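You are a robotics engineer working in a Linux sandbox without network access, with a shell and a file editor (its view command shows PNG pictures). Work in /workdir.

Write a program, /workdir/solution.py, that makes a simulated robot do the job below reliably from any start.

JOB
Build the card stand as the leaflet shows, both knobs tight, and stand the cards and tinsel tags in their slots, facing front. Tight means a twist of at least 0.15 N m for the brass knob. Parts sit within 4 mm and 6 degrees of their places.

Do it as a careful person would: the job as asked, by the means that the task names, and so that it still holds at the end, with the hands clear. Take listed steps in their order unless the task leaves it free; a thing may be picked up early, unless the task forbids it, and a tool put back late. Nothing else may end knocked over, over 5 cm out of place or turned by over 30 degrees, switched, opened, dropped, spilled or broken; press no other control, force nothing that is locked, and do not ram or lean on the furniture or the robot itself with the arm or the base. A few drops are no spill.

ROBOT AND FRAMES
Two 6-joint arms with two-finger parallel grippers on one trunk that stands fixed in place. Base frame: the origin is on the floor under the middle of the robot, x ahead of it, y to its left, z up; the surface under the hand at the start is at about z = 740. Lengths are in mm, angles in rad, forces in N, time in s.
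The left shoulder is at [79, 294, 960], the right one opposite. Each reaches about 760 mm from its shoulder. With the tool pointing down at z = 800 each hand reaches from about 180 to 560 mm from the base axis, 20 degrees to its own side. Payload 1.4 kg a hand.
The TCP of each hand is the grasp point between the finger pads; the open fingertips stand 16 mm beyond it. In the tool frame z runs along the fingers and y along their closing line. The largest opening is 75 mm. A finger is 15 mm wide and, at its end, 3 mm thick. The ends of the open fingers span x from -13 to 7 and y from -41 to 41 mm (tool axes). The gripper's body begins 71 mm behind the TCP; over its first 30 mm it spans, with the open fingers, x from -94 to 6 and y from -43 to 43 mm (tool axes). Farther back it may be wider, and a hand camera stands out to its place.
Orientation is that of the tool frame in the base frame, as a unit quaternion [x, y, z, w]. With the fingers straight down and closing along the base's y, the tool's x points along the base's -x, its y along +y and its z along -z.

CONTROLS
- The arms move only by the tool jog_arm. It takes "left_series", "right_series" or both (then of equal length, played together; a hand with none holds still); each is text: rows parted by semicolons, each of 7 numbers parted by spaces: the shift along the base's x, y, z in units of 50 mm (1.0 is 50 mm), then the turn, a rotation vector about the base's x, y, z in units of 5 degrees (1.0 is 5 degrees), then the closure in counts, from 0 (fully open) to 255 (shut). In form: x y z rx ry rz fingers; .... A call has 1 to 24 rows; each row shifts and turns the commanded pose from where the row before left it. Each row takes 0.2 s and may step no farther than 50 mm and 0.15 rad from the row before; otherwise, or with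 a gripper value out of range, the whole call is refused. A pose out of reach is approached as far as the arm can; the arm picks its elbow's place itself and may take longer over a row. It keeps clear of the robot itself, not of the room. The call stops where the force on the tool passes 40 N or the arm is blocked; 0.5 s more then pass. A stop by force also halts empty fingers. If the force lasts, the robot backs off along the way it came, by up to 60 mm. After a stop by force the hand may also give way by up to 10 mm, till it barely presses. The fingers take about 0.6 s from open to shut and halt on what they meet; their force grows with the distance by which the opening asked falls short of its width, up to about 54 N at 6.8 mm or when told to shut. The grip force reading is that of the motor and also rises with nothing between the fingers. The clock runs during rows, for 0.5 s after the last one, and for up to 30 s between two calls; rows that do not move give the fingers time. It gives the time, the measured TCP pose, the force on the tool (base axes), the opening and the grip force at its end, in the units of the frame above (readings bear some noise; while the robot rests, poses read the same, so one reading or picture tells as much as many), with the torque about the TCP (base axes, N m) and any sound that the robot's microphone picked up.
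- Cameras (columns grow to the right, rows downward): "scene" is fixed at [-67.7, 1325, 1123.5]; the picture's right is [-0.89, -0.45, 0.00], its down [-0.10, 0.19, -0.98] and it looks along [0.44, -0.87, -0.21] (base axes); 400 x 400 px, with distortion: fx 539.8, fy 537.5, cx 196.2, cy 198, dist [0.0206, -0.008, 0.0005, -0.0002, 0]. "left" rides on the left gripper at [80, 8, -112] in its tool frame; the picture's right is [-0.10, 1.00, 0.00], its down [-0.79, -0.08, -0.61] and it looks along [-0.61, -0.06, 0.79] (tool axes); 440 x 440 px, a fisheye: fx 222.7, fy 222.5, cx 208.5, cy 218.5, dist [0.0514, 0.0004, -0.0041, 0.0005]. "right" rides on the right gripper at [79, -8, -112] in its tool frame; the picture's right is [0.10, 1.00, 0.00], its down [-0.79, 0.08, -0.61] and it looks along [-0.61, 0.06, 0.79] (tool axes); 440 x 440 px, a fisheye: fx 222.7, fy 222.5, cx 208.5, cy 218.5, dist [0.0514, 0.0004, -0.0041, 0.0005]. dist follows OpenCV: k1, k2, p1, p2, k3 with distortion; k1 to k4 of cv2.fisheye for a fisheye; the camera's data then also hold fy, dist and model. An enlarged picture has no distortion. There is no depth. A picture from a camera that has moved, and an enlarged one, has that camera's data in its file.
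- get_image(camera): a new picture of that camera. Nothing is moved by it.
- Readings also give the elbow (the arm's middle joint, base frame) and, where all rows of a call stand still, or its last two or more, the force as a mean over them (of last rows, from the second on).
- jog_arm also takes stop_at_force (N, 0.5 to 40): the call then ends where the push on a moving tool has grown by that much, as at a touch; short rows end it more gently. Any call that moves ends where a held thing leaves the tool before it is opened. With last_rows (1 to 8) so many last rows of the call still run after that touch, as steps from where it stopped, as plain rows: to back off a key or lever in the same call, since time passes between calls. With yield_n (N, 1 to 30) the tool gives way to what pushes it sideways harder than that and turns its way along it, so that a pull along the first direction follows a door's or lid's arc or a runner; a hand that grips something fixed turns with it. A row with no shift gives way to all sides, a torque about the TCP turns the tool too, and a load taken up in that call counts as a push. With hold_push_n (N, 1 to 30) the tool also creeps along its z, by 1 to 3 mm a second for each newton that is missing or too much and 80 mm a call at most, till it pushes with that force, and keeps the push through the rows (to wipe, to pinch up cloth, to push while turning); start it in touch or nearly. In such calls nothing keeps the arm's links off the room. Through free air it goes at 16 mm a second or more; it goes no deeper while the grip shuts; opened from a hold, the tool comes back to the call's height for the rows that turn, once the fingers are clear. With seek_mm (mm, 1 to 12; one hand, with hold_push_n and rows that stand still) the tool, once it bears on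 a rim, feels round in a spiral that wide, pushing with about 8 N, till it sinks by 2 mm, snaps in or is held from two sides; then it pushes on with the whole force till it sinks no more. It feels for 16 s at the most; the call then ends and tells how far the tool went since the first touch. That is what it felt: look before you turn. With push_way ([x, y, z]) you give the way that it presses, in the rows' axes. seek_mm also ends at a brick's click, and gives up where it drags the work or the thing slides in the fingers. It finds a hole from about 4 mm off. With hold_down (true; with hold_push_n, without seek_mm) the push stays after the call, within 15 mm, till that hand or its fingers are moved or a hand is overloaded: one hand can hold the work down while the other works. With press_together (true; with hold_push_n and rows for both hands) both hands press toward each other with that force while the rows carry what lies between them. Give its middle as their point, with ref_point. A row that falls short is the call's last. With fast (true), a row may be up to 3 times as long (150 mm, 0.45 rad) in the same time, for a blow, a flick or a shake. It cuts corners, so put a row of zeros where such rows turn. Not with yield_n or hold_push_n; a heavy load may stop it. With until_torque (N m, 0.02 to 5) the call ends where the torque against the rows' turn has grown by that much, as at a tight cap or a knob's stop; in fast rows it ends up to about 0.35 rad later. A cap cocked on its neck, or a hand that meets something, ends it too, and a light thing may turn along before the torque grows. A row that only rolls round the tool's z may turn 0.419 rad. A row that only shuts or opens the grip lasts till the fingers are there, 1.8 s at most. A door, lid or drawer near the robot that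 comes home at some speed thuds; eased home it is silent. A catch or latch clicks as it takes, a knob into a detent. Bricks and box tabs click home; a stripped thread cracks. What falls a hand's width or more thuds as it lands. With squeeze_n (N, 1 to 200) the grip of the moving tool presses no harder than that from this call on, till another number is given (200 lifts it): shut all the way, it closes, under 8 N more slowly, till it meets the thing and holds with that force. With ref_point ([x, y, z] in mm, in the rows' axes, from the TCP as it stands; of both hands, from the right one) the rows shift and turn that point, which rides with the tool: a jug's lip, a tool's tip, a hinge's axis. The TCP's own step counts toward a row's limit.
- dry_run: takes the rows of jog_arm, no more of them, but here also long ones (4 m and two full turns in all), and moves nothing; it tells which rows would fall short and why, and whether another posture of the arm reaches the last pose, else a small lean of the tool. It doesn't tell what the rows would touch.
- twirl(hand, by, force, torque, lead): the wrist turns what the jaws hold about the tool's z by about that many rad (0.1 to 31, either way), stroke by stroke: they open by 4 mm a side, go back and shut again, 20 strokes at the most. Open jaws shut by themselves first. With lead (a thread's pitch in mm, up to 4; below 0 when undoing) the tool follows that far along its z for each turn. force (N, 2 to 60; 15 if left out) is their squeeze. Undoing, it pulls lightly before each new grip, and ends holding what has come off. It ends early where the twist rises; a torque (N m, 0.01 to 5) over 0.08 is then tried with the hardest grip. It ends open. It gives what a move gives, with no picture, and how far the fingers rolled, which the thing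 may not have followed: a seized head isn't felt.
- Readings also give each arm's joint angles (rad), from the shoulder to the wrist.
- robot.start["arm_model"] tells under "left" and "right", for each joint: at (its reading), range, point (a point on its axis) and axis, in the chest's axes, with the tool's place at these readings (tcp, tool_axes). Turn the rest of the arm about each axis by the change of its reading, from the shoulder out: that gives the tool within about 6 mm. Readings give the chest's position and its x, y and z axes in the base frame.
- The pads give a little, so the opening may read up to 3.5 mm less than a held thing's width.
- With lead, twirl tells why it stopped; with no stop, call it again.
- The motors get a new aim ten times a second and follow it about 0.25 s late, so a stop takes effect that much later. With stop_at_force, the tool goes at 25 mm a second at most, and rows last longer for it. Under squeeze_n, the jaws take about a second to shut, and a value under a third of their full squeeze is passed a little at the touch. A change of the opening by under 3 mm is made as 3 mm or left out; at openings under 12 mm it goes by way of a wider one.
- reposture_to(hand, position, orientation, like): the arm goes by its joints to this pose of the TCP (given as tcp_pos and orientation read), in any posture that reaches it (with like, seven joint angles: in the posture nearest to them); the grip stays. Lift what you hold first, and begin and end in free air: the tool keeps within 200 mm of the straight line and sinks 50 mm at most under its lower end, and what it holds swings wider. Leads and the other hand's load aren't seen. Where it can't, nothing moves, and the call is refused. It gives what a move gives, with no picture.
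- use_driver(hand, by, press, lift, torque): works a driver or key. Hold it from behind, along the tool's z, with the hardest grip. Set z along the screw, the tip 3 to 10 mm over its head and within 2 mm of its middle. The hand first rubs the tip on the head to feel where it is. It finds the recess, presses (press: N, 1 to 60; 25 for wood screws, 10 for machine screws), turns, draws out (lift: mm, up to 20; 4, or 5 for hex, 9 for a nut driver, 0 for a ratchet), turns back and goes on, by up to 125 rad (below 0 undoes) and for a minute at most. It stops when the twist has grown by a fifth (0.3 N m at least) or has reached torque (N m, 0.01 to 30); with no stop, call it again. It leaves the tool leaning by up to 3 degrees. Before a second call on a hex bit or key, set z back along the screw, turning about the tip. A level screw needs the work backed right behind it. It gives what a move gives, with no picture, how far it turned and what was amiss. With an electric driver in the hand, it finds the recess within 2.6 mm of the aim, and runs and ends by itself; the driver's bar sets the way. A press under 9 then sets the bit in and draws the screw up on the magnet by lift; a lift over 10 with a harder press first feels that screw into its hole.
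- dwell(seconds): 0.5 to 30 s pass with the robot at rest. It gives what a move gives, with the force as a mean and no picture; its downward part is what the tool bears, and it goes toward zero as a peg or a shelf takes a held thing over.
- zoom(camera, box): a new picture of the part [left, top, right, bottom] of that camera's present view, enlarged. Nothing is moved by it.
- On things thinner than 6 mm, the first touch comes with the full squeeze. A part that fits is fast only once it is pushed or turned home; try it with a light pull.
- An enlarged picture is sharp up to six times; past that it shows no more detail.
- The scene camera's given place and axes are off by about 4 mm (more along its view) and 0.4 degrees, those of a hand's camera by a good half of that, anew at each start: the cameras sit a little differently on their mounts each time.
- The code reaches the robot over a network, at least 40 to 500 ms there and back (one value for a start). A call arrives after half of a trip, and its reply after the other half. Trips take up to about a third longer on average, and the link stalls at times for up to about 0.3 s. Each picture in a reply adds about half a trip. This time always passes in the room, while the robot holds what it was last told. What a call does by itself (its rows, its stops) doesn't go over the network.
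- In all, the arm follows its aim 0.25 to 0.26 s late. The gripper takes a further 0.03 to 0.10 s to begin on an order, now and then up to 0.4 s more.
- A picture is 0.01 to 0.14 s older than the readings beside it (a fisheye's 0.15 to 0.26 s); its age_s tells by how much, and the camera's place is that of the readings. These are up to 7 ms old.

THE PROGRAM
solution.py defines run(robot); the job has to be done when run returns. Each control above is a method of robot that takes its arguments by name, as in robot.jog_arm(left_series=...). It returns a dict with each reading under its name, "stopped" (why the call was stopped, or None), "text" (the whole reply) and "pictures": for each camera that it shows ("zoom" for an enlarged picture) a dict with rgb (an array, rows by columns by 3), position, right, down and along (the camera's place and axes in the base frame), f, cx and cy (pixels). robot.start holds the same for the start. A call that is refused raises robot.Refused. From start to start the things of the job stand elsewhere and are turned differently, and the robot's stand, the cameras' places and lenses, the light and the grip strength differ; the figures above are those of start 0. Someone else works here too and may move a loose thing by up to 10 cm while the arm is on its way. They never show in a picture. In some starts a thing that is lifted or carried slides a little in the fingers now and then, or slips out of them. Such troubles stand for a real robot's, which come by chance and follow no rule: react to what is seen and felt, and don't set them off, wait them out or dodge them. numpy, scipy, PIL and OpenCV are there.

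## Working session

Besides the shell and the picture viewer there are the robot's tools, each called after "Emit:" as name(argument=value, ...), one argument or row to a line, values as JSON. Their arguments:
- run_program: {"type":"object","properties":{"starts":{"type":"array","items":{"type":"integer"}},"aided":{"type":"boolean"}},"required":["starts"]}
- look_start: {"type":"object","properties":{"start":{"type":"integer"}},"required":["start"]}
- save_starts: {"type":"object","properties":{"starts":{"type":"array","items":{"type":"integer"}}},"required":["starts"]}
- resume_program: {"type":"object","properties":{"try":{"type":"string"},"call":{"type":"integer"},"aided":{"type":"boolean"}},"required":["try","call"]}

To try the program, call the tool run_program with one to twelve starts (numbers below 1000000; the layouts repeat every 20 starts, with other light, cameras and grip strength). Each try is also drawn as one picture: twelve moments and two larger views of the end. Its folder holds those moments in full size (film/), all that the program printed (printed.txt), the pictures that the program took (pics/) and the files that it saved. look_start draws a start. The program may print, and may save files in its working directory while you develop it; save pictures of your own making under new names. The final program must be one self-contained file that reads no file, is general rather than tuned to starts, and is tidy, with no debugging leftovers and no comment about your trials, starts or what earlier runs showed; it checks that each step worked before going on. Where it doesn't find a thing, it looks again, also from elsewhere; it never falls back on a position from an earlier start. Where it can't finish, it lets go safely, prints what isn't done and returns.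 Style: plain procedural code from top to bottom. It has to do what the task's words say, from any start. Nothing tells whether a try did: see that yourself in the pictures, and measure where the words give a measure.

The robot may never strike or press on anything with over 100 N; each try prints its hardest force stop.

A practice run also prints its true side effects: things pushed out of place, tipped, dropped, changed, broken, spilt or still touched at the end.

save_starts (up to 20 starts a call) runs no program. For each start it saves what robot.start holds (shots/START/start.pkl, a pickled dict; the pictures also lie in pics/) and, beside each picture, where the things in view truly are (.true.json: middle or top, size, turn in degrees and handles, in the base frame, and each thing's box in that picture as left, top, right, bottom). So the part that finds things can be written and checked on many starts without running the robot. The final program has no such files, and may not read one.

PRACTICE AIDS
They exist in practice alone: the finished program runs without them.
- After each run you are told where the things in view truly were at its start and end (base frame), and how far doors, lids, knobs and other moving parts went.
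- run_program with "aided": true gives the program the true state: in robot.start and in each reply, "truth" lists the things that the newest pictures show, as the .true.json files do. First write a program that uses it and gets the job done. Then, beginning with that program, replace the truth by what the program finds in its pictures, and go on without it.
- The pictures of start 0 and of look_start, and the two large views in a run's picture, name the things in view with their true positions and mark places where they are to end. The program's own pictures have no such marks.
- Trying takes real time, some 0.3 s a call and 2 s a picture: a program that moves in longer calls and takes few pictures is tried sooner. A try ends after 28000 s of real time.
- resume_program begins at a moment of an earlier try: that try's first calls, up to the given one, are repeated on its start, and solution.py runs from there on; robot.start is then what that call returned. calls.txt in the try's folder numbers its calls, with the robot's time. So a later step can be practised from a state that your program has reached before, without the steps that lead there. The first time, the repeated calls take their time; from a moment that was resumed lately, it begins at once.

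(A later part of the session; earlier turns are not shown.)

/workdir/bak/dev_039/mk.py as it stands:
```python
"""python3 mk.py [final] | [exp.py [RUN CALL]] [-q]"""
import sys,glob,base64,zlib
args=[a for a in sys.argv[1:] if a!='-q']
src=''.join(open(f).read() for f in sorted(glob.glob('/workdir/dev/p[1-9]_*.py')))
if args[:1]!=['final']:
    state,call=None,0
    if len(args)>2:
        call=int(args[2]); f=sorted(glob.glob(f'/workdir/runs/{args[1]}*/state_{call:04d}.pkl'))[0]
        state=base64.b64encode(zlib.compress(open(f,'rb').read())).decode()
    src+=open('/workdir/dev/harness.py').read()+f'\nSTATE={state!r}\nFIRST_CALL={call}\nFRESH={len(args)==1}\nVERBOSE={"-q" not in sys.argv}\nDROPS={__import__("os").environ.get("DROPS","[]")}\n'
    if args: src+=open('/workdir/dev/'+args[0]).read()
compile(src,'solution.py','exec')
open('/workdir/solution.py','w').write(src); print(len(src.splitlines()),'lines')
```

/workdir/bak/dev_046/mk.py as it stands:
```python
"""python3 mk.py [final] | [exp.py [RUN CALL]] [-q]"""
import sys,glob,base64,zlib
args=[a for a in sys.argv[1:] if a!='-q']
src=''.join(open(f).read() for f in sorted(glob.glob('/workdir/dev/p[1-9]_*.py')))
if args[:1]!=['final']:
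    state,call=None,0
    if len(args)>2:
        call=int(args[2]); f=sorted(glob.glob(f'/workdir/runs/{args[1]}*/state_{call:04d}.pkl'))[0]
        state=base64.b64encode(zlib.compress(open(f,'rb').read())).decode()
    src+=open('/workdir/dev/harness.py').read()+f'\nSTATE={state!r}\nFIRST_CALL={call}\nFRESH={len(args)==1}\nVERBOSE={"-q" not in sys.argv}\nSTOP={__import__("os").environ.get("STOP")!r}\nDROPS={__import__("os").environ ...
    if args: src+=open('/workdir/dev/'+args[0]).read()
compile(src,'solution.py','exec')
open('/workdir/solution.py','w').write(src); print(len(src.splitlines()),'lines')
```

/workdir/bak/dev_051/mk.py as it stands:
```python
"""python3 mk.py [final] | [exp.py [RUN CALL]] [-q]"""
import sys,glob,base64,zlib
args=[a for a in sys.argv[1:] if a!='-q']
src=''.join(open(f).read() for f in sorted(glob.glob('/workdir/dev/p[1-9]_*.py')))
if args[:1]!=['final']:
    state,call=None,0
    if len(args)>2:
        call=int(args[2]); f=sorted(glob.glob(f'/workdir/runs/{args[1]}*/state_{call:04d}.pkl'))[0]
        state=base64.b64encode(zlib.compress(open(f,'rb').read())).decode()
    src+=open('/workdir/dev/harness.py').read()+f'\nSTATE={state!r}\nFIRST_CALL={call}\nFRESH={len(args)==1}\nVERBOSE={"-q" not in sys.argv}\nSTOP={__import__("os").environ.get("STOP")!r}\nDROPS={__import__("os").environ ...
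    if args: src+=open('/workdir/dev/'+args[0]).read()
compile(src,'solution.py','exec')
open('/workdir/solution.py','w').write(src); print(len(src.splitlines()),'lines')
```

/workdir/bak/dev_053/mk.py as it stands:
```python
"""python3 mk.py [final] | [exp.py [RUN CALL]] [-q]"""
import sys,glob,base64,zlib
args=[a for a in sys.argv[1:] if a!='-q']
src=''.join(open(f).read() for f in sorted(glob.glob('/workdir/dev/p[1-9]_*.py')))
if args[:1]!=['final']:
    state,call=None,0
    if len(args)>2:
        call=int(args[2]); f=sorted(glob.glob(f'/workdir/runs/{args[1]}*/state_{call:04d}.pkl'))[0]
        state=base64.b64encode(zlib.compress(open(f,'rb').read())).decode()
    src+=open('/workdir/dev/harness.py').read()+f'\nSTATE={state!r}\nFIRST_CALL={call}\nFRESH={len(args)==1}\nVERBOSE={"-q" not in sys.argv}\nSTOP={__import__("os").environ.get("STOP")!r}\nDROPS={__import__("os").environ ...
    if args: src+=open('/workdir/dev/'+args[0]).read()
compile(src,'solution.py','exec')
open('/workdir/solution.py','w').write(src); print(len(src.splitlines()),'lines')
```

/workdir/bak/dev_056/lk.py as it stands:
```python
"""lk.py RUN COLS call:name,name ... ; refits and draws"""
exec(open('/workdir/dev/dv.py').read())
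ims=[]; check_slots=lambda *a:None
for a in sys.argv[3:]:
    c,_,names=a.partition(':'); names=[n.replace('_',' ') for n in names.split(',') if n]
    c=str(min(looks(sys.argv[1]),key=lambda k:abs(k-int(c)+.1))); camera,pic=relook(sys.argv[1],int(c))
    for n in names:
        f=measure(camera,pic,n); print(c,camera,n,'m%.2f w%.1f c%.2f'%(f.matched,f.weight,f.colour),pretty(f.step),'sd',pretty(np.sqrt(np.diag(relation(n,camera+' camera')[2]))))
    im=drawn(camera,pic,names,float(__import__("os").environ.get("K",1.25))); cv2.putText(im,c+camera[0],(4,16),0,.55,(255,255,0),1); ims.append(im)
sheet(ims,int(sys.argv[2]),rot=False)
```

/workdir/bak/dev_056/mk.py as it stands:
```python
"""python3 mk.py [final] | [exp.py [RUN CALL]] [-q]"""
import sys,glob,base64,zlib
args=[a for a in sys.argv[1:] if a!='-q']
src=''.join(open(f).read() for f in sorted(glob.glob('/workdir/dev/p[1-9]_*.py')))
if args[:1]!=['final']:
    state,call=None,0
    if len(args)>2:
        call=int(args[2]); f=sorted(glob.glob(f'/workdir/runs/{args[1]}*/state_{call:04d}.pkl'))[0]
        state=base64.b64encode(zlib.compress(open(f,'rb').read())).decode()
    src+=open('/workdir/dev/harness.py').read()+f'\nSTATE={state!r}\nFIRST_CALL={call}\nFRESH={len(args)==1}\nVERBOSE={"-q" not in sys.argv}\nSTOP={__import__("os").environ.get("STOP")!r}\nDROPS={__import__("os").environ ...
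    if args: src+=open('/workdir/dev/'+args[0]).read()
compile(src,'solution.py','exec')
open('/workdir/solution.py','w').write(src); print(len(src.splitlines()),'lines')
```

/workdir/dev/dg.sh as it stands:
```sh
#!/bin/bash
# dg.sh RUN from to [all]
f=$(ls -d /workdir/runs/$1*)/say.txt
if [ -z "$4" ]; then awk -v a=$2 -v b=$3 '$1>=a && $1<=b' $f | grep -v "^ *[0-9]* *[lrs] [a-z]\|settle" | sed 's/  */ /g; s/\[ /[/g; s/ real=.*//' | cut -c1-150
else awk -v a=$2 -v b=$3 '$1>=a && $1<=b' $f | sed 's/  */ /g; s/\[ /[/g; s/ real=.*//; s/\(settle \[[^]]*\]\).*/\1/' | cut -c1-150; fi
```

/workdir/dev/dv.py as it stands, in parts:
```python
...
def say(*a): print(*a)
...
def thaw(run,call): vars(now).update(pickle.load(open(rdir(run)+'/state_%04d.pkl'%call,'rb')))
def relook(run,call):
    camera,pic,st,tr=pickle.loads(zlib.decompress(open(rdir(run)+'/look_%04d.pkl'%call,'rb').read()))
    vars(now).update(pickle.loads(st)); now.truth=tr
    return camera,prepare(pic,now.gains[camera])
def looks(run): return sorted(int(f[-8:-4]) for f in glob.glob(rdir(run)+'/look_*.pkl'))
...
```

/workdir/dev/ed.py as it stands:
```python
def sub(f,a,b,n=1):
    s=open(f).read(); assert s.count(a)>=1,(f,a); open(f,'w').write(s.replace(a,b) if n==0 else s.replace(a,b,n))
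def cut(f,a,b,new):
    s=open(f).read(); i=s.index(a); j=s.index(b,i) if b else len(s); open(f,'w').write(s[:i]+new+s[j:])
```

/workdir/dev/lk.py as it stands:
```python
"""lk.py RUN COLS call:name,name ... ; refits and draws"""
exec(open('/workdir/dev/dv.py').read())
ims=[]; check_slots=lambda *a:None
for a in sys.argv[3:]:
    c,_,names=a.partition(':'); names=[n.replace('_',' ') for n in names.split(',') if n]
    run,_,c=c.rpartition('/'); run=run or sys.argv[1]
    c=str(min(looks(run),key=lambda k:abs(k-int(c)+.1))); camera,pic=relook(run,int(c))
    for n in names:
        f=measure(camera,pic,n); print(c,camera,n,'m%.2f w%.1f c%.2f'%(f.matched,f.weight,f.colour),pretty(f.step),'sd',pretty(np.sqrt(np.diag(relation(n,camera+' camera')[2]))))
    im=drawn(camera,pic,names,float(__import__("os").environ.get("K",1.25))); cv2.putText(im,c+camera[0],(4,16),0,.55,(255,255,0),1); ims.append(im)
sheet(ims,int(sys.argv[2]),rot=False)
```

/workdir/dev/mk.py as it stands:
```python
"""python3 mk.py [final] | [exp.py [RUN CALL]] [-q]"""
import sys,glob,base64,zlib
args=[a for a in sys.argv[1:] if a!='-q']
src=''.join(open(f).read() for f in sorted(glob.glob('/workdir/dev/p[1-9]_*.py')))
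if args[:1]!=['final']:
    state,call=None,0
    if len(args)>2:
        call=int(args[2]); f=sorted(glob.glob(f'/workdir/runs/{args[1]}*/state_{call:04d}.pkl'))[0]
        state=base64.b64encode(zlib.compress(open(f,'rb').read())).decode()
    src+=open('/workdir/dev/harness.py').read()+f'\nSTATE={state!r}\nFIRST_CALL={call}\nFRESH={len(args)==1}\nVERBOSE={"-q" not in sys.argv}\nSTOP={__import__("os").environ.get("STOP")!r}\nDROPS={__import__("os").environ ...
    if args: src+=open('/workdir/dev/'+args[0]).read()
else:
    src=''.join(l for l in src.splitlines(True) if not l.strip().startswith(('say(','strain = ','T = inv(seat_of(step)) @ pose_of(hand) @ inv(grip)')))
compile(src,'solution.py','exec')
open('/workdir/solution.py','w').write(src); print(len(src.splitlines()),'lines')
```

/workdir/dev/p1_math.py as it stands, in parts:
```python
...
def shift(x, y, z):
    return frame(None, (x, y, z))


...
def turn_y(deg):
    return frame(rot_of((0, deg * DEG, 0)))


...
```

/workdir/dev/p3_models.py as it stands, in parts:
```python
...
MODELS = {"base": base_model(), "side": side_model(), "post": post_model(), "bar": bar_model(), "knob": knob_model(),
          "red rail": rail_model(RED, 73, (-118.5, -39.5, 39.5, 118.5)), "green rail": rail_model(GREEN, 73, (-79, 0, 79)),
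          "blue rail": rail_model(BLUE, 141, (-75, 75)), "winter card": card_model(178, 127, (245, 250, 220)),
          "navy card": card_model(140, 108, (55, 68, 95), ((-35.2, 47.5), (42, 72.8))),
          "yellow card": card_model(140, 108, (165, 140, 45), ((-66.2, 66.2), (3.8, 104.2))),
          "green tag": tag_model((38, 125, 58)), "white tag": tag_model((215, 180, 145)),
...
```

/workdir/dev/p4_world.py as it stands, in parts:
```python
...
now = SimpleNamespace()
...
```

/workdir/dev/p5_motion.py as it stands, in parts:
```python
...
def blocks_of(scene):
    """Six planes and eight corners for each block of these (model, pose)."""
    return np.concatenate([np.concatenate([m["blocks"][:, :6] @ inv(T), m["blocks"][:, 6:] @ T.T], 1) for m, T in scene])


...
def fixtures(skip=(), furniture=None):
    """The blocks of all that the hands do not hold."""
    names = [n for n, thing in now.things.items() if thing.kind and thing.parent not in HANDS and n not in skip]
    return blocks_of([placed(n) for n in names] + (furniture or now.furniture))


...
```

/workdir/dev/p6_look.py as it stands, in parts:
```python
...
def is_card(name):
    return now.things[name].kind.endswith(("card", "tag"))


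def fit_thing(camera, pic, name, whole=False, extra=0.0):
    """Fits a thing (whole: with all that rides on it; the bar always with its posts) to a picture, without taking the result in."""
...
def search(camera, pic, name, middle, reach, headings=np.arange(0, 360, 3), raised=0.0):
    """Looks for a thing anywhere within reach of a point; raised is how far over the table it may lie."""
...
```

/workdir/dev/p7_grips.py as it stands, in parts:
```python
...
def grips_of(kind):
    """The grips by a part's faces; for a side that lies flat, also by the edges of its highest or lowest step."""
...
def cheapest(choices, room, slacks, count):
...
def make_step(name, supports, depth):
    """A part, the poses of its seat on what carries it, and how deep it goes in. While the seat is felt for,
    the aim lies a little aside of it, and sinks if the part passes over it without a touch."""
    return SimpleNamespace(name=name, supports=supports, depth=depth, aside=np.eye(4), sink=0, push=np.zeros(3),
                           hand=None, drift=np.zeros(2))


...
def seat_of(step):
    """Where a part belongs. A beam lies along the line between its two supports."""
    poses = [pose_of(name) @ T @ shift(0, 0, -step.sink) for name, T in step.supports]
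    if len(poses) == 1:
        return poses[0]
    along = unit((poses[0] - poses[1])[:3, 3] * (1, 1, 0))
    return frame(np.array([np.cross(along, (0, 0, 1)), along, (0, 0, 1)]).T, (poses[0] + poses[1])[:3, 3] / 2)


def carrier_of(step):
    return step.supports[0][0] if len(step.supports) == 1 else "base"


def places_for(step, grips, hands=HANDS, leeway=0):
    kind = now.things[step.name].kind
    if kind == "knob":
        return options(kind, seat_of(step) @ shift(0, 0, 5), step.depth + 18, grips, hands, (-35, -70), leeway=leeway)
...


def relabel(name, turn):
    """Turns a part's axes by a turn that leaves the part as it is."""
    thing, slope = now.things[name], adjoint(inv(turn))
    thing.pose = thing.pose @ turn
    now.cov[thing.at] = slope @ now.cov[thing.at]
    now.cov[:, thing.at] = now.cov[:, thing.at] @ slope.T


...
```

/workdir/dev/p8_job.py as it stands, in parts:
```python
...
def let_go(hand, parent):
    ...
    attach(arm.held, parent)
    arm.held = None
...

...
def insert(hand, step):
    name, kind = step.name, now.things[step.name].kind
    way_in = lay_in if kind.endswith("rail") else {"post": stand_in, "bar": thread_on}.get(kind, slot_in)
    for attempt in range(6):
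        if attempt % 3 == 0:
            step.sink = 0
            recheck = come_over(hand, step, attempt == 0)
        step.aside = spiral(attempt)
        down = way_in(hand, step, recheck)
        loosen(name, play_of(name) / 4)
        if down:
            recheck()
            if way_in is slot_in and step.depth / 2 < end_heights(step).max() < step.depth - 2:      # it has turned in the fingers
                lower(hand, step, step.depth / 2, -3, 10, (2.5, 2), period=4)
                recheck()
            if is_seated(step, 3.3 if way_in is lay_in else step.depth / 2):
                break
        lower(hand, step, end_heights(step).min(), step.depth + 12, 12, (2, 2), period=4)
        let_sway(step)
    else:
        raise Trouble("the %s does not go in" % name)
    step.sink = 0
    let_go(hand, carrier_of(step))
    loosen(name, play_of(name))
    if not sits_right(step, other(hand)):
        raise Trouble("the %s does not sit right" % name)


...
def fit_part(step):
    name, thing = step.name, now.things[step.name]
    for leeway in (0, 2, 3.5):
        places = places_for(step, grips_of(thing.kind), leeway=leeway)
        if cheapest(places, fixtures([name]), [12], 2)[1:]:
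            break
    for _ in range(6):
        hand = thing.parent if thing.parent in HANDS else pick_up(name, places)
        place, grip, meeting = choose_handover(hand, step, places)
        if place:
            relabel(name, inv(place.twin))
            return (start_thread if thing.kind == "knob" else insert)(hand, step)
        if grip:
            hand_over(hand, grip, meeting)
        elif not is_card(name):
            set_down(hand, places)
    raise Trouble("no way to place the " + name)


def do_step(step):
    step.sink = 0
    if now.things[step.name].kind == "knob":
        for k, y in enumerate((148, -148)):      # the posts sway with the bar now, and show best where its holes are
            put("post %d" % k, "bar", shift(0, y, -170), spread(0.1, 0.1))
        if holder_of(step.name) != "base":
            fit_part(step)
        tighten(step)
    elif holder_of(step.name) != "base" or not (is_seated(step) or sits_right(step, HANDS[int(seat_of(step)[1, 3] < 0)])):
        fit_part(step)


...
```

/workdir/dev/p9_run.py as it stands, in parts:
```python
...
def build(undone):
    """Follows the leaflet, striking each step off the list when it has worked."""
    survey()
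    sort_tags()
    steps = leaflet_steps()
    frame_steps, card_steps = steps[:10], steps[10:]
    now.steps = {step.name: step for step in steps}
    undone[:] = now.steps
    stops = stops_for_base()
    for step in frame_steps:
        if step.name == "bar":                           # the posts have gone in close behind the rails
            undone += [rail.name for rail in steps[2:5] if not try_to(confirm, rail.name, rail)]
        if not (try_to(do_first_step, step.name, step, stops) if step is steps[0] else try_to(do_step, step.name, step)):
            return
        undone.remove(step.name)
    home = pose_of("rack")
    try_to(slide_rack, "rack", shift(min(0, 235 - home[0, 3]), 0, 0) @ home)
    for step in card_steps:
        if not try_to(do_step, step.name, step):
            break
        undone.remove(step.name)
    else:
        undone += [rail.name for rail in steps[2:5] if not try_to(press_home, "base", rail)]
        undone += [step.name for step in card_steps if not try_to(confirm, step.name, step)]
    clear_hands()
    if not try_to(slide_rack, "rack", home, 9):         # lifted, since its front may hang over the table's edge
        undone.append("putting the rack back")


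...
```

```bash
cd /workdir/dev; K=1 python3 lk.py 058_start133 3 "757:navy card" "759:navy card" "763:navy card" | cut -c1-100; ./dg.sh 058_start136 44 62 | head; cat > g2.py <<'E'
exec(open('/workdir/dev/dv.py').read())
import collections
thaw('058_start134',770); name='yellow card'; step=now.steps[name]; kind=name; base=step.supports[0][1]@turn_y(2)
for skip in ([],['navy card']):
  for lean in (2,3,4):
    step.supports=[('blue rail',base@turn_y(-lean))]; room=fixtures([name]+skip)
    for leeway in (0,3.5):
        ok=cheapest(places_for(step,grips_of(kind),leeway=leeway),room,[12],40)
        print(skip,lean,leeway,collections.Counter(p.hand for p in ok),[round(o.full,1) for o in ok[:3]])
E
python3 g2.py
```

```text
757 right navy card m0.99 w28.7 c0.74 [  1.2   0.3 -12.6 | -4.6  -0.3  -0.5] sd [  0.7   0.5   0.3 |
759 right navy card m0.96 w28.5 c0.64 [  2.1  -0.7 -16.7 |  0.2  -0.3  -0.3] sd [  0.5   1.5   0.9 |
763 right navy card m0.93 w28.9 c0.63 [  0.1   2.8 -16.8 |  0.3  -0.1  -0.0] sd [  0.4   1.8   0.9 |
 46 close_on left side 0 pad [0. -8. 56.] z [0. -0.9 -0.5]
 51 == insert left side 0 t=97
 55 doubt 0.7416345097455159
 55 doubt 0.7416345097455159
 61 glide [0.9 59.4 5.4 | -3.9 -0.3 0.1] [13.5 5.4] [-1.6, 1.2, 1.6]
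 62 glide [1.1 60.7 5.8 | -0.0 -0.4 0.2] [5.9 5.8] [-0.3, -0.5, 0.2]
[] 2 0 Counter() []
[] 2 3.5 Counter() []
[] 3 0 Counter() []
[] 3 3.5 Counter({'right': 3}) [np.float64(13.3), np.float64(15.3), np.float64(16.9)]
[] 4 0 Counter({'right': 3}) [np.float64(7.1), np.float64(10.4), np.float64(11.6)]
[] 4 3.5 Counter({'right': 11}) [np.float64(7.1), np.float64(7.2), np.float64(8.7)]
['navy card'] 2 0 Counter({'left': 9}) [np.float64(3.1), np.float64(3.4), np.float64(3.6)]
['navy card'] 2 3.5 Counter({'left': 10}) [np.float64(3.1), np.float64(3.4), np.float64(3.6)]
['navy card'] 3 0 Counter({'left': 10}) [np.float64(2.7), np.float64(3.3), np.float64(3.3)]
['navy card'] 3 3.5 Counter({'left': 11, 'right': 3}) [np.float64(2.7), np.float64(3.3), np.float64(3.3)]
['navy card'] 4 0 Counter({'left': 11, 'right': 3}) [np.float64(2.7), np.float64(3.3), np.float64(3.5)]
['navy card'] 4 3.5 Counter({'left': 14, 'right': 11}) [np.float64(2.7), np.float64(3.3), np.float64(3.5)]
```

```bash
cd /workdir/dev; python3 - <<'E'
from ed import *
sub('p7_grips.py','''    """A part, the poses of its seat on what carries it, and how deep it goes in. While the seat is felt for,
    the aim lies a little aside of it, and sinks if the part passes over it without a touch."""
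    return SimpleNamespace(name=name, supports=supports, depth=depth, aside=np.eye(4), sink=0, push=np.zeros(3),
                           hand=None, drift=np.zeros(2))''','''    """A part, the poses of its seat on what carries it, and how deep it goes in. While the seat is felt for,
    the aim lies a little aside of it, and sinks if the part passes over it without a touch. A card that is
    hard to reach leans toward the robot."""
    return SimpleNamespace(name=name, supports=supports, depth=depth, aside=np.eye(4), sink=0, lean=0, push=np.zeros(3),
                           hand=None, drift=np.zeros(2))''')
sub('p7_grips.py','''@ T @ shift(0, 0, -step.sink) for''','''@ T @ shift(0, 0, -step.sink) @ turn_y(-step.lean) for''')
sub('p7_grips.py','''def relabel(name, turn):''','''def hinders(first, second):
    """Tells whether one step's part, once in its seat, would leave the hands hardly a way to place another's."""
    kinds = [now.things[step.name].kind for step in (first, second)]
    room = np.concatenate([fixtures([second.name]), blocks_of([(MODELS[kinds[0]], seat_of(first))])])
    return len(cheapest(places_for(second, grips_of(kinds[1])), room, [12], 4)) < 4


def relabel(name, turn):''')
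sub('p8_job.py','''    for leeway in (0, 2, 3.5):
        places =''','''    for leeway in (0, 2, 3.5):
        step.lean = leeway / 2 * is_card(name)
        places =''')
sub('p8_job.py','''    step.sink = 0
    let_go(hand, carrier_of(step))''','''    step.sink = step.lean = 0
    let_go(hand, carrier_of(step))''')
sub('p8_job.py','''def do_step(step):
    step.sink = 0''','''def do_step(step):
    step.sink = step.lean = 0''')
sub('p9_run.py','''    for step in card_steps:
''','''    if hinders(*card_steps[1:3]):                        # the leaflet leaves the order in the blue rail free
        card_steps[1:3] = card_steps[2], card_steps[1]
    for step in card_steps:
''')
E
cat > g3.py <<'E'
exec(open('/workdir/dev/dv.py').read())
import re
for f in sorted(glob.glob('/workdir/runs/05[38]*/say.txt')):
    m=re.search(r'(\d+) == do_step winter',open(f).read())
    if not m: continue
    run=f.split('/')[3]; thaw(run,int(m[1]))
    for s in now.steps.values(): s.lean=0
    a,b=now.steps['navy card'],now.steps['yellow card']
    print(run[-3:],seat_of(b)[:2,3].round(),hinders(a,b),hinders(b,a),end='; ')
print(); name='navy card'
for f in sorted(glob.glob('/workdir/runs/05[38]*/say.txt')):
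    run=f.split('/')[3]
    for l in [l for l in open(f) if re.match(r' *\d+ +[lr] navy card',l)][:3]:
        c=int(l.split()[0])
        if c not in looks(run): continue
        camera,pic=relook(run,c); g=fit_thing(camera,pic,name)
        if not g.good or g.colour<0.2 or g.matched<0.6: print(run[-3:],c,camera[0],now.things[name].parent,' '.join(l.split()[4:7]),'-> m%.2f w%.0f c%.2f'%(g.matched,g.weight,g.colour))
E
python3 g3.py
```

```text
120 [483. -62.] False False; 121 [ 506. -135.] False False; 123 [504.  43.] False False; 124 [515. -25.] False True; 125 [446.  18.] False False; 126 [508. -42.] False False; 127 [498. -64.] False False; 128 [496. -33.] False False; 129 [467.  48.] False False; 130 [500. -73.] False False; 131 [503.  38.] False False; 133 [451.  21.] False False; 134 [ 538. -111.] True False; 135 [501.  53.] False True; 136 [482.  -5.] False False; 137 [ 488. -120.] False False; 138 [462.  29.] False False; 139 [419. -88.] False False; 140 [483. -63.] False False; 141 [ 499. -133.] False False; 143 [504.  32.] False False; 
```

```bash
cd /workdir/dev; python3 mk.py; mkdir -p ../bak/dev_059; cp *.py ../bak/dev_059/
```

```text
2616 lines
```

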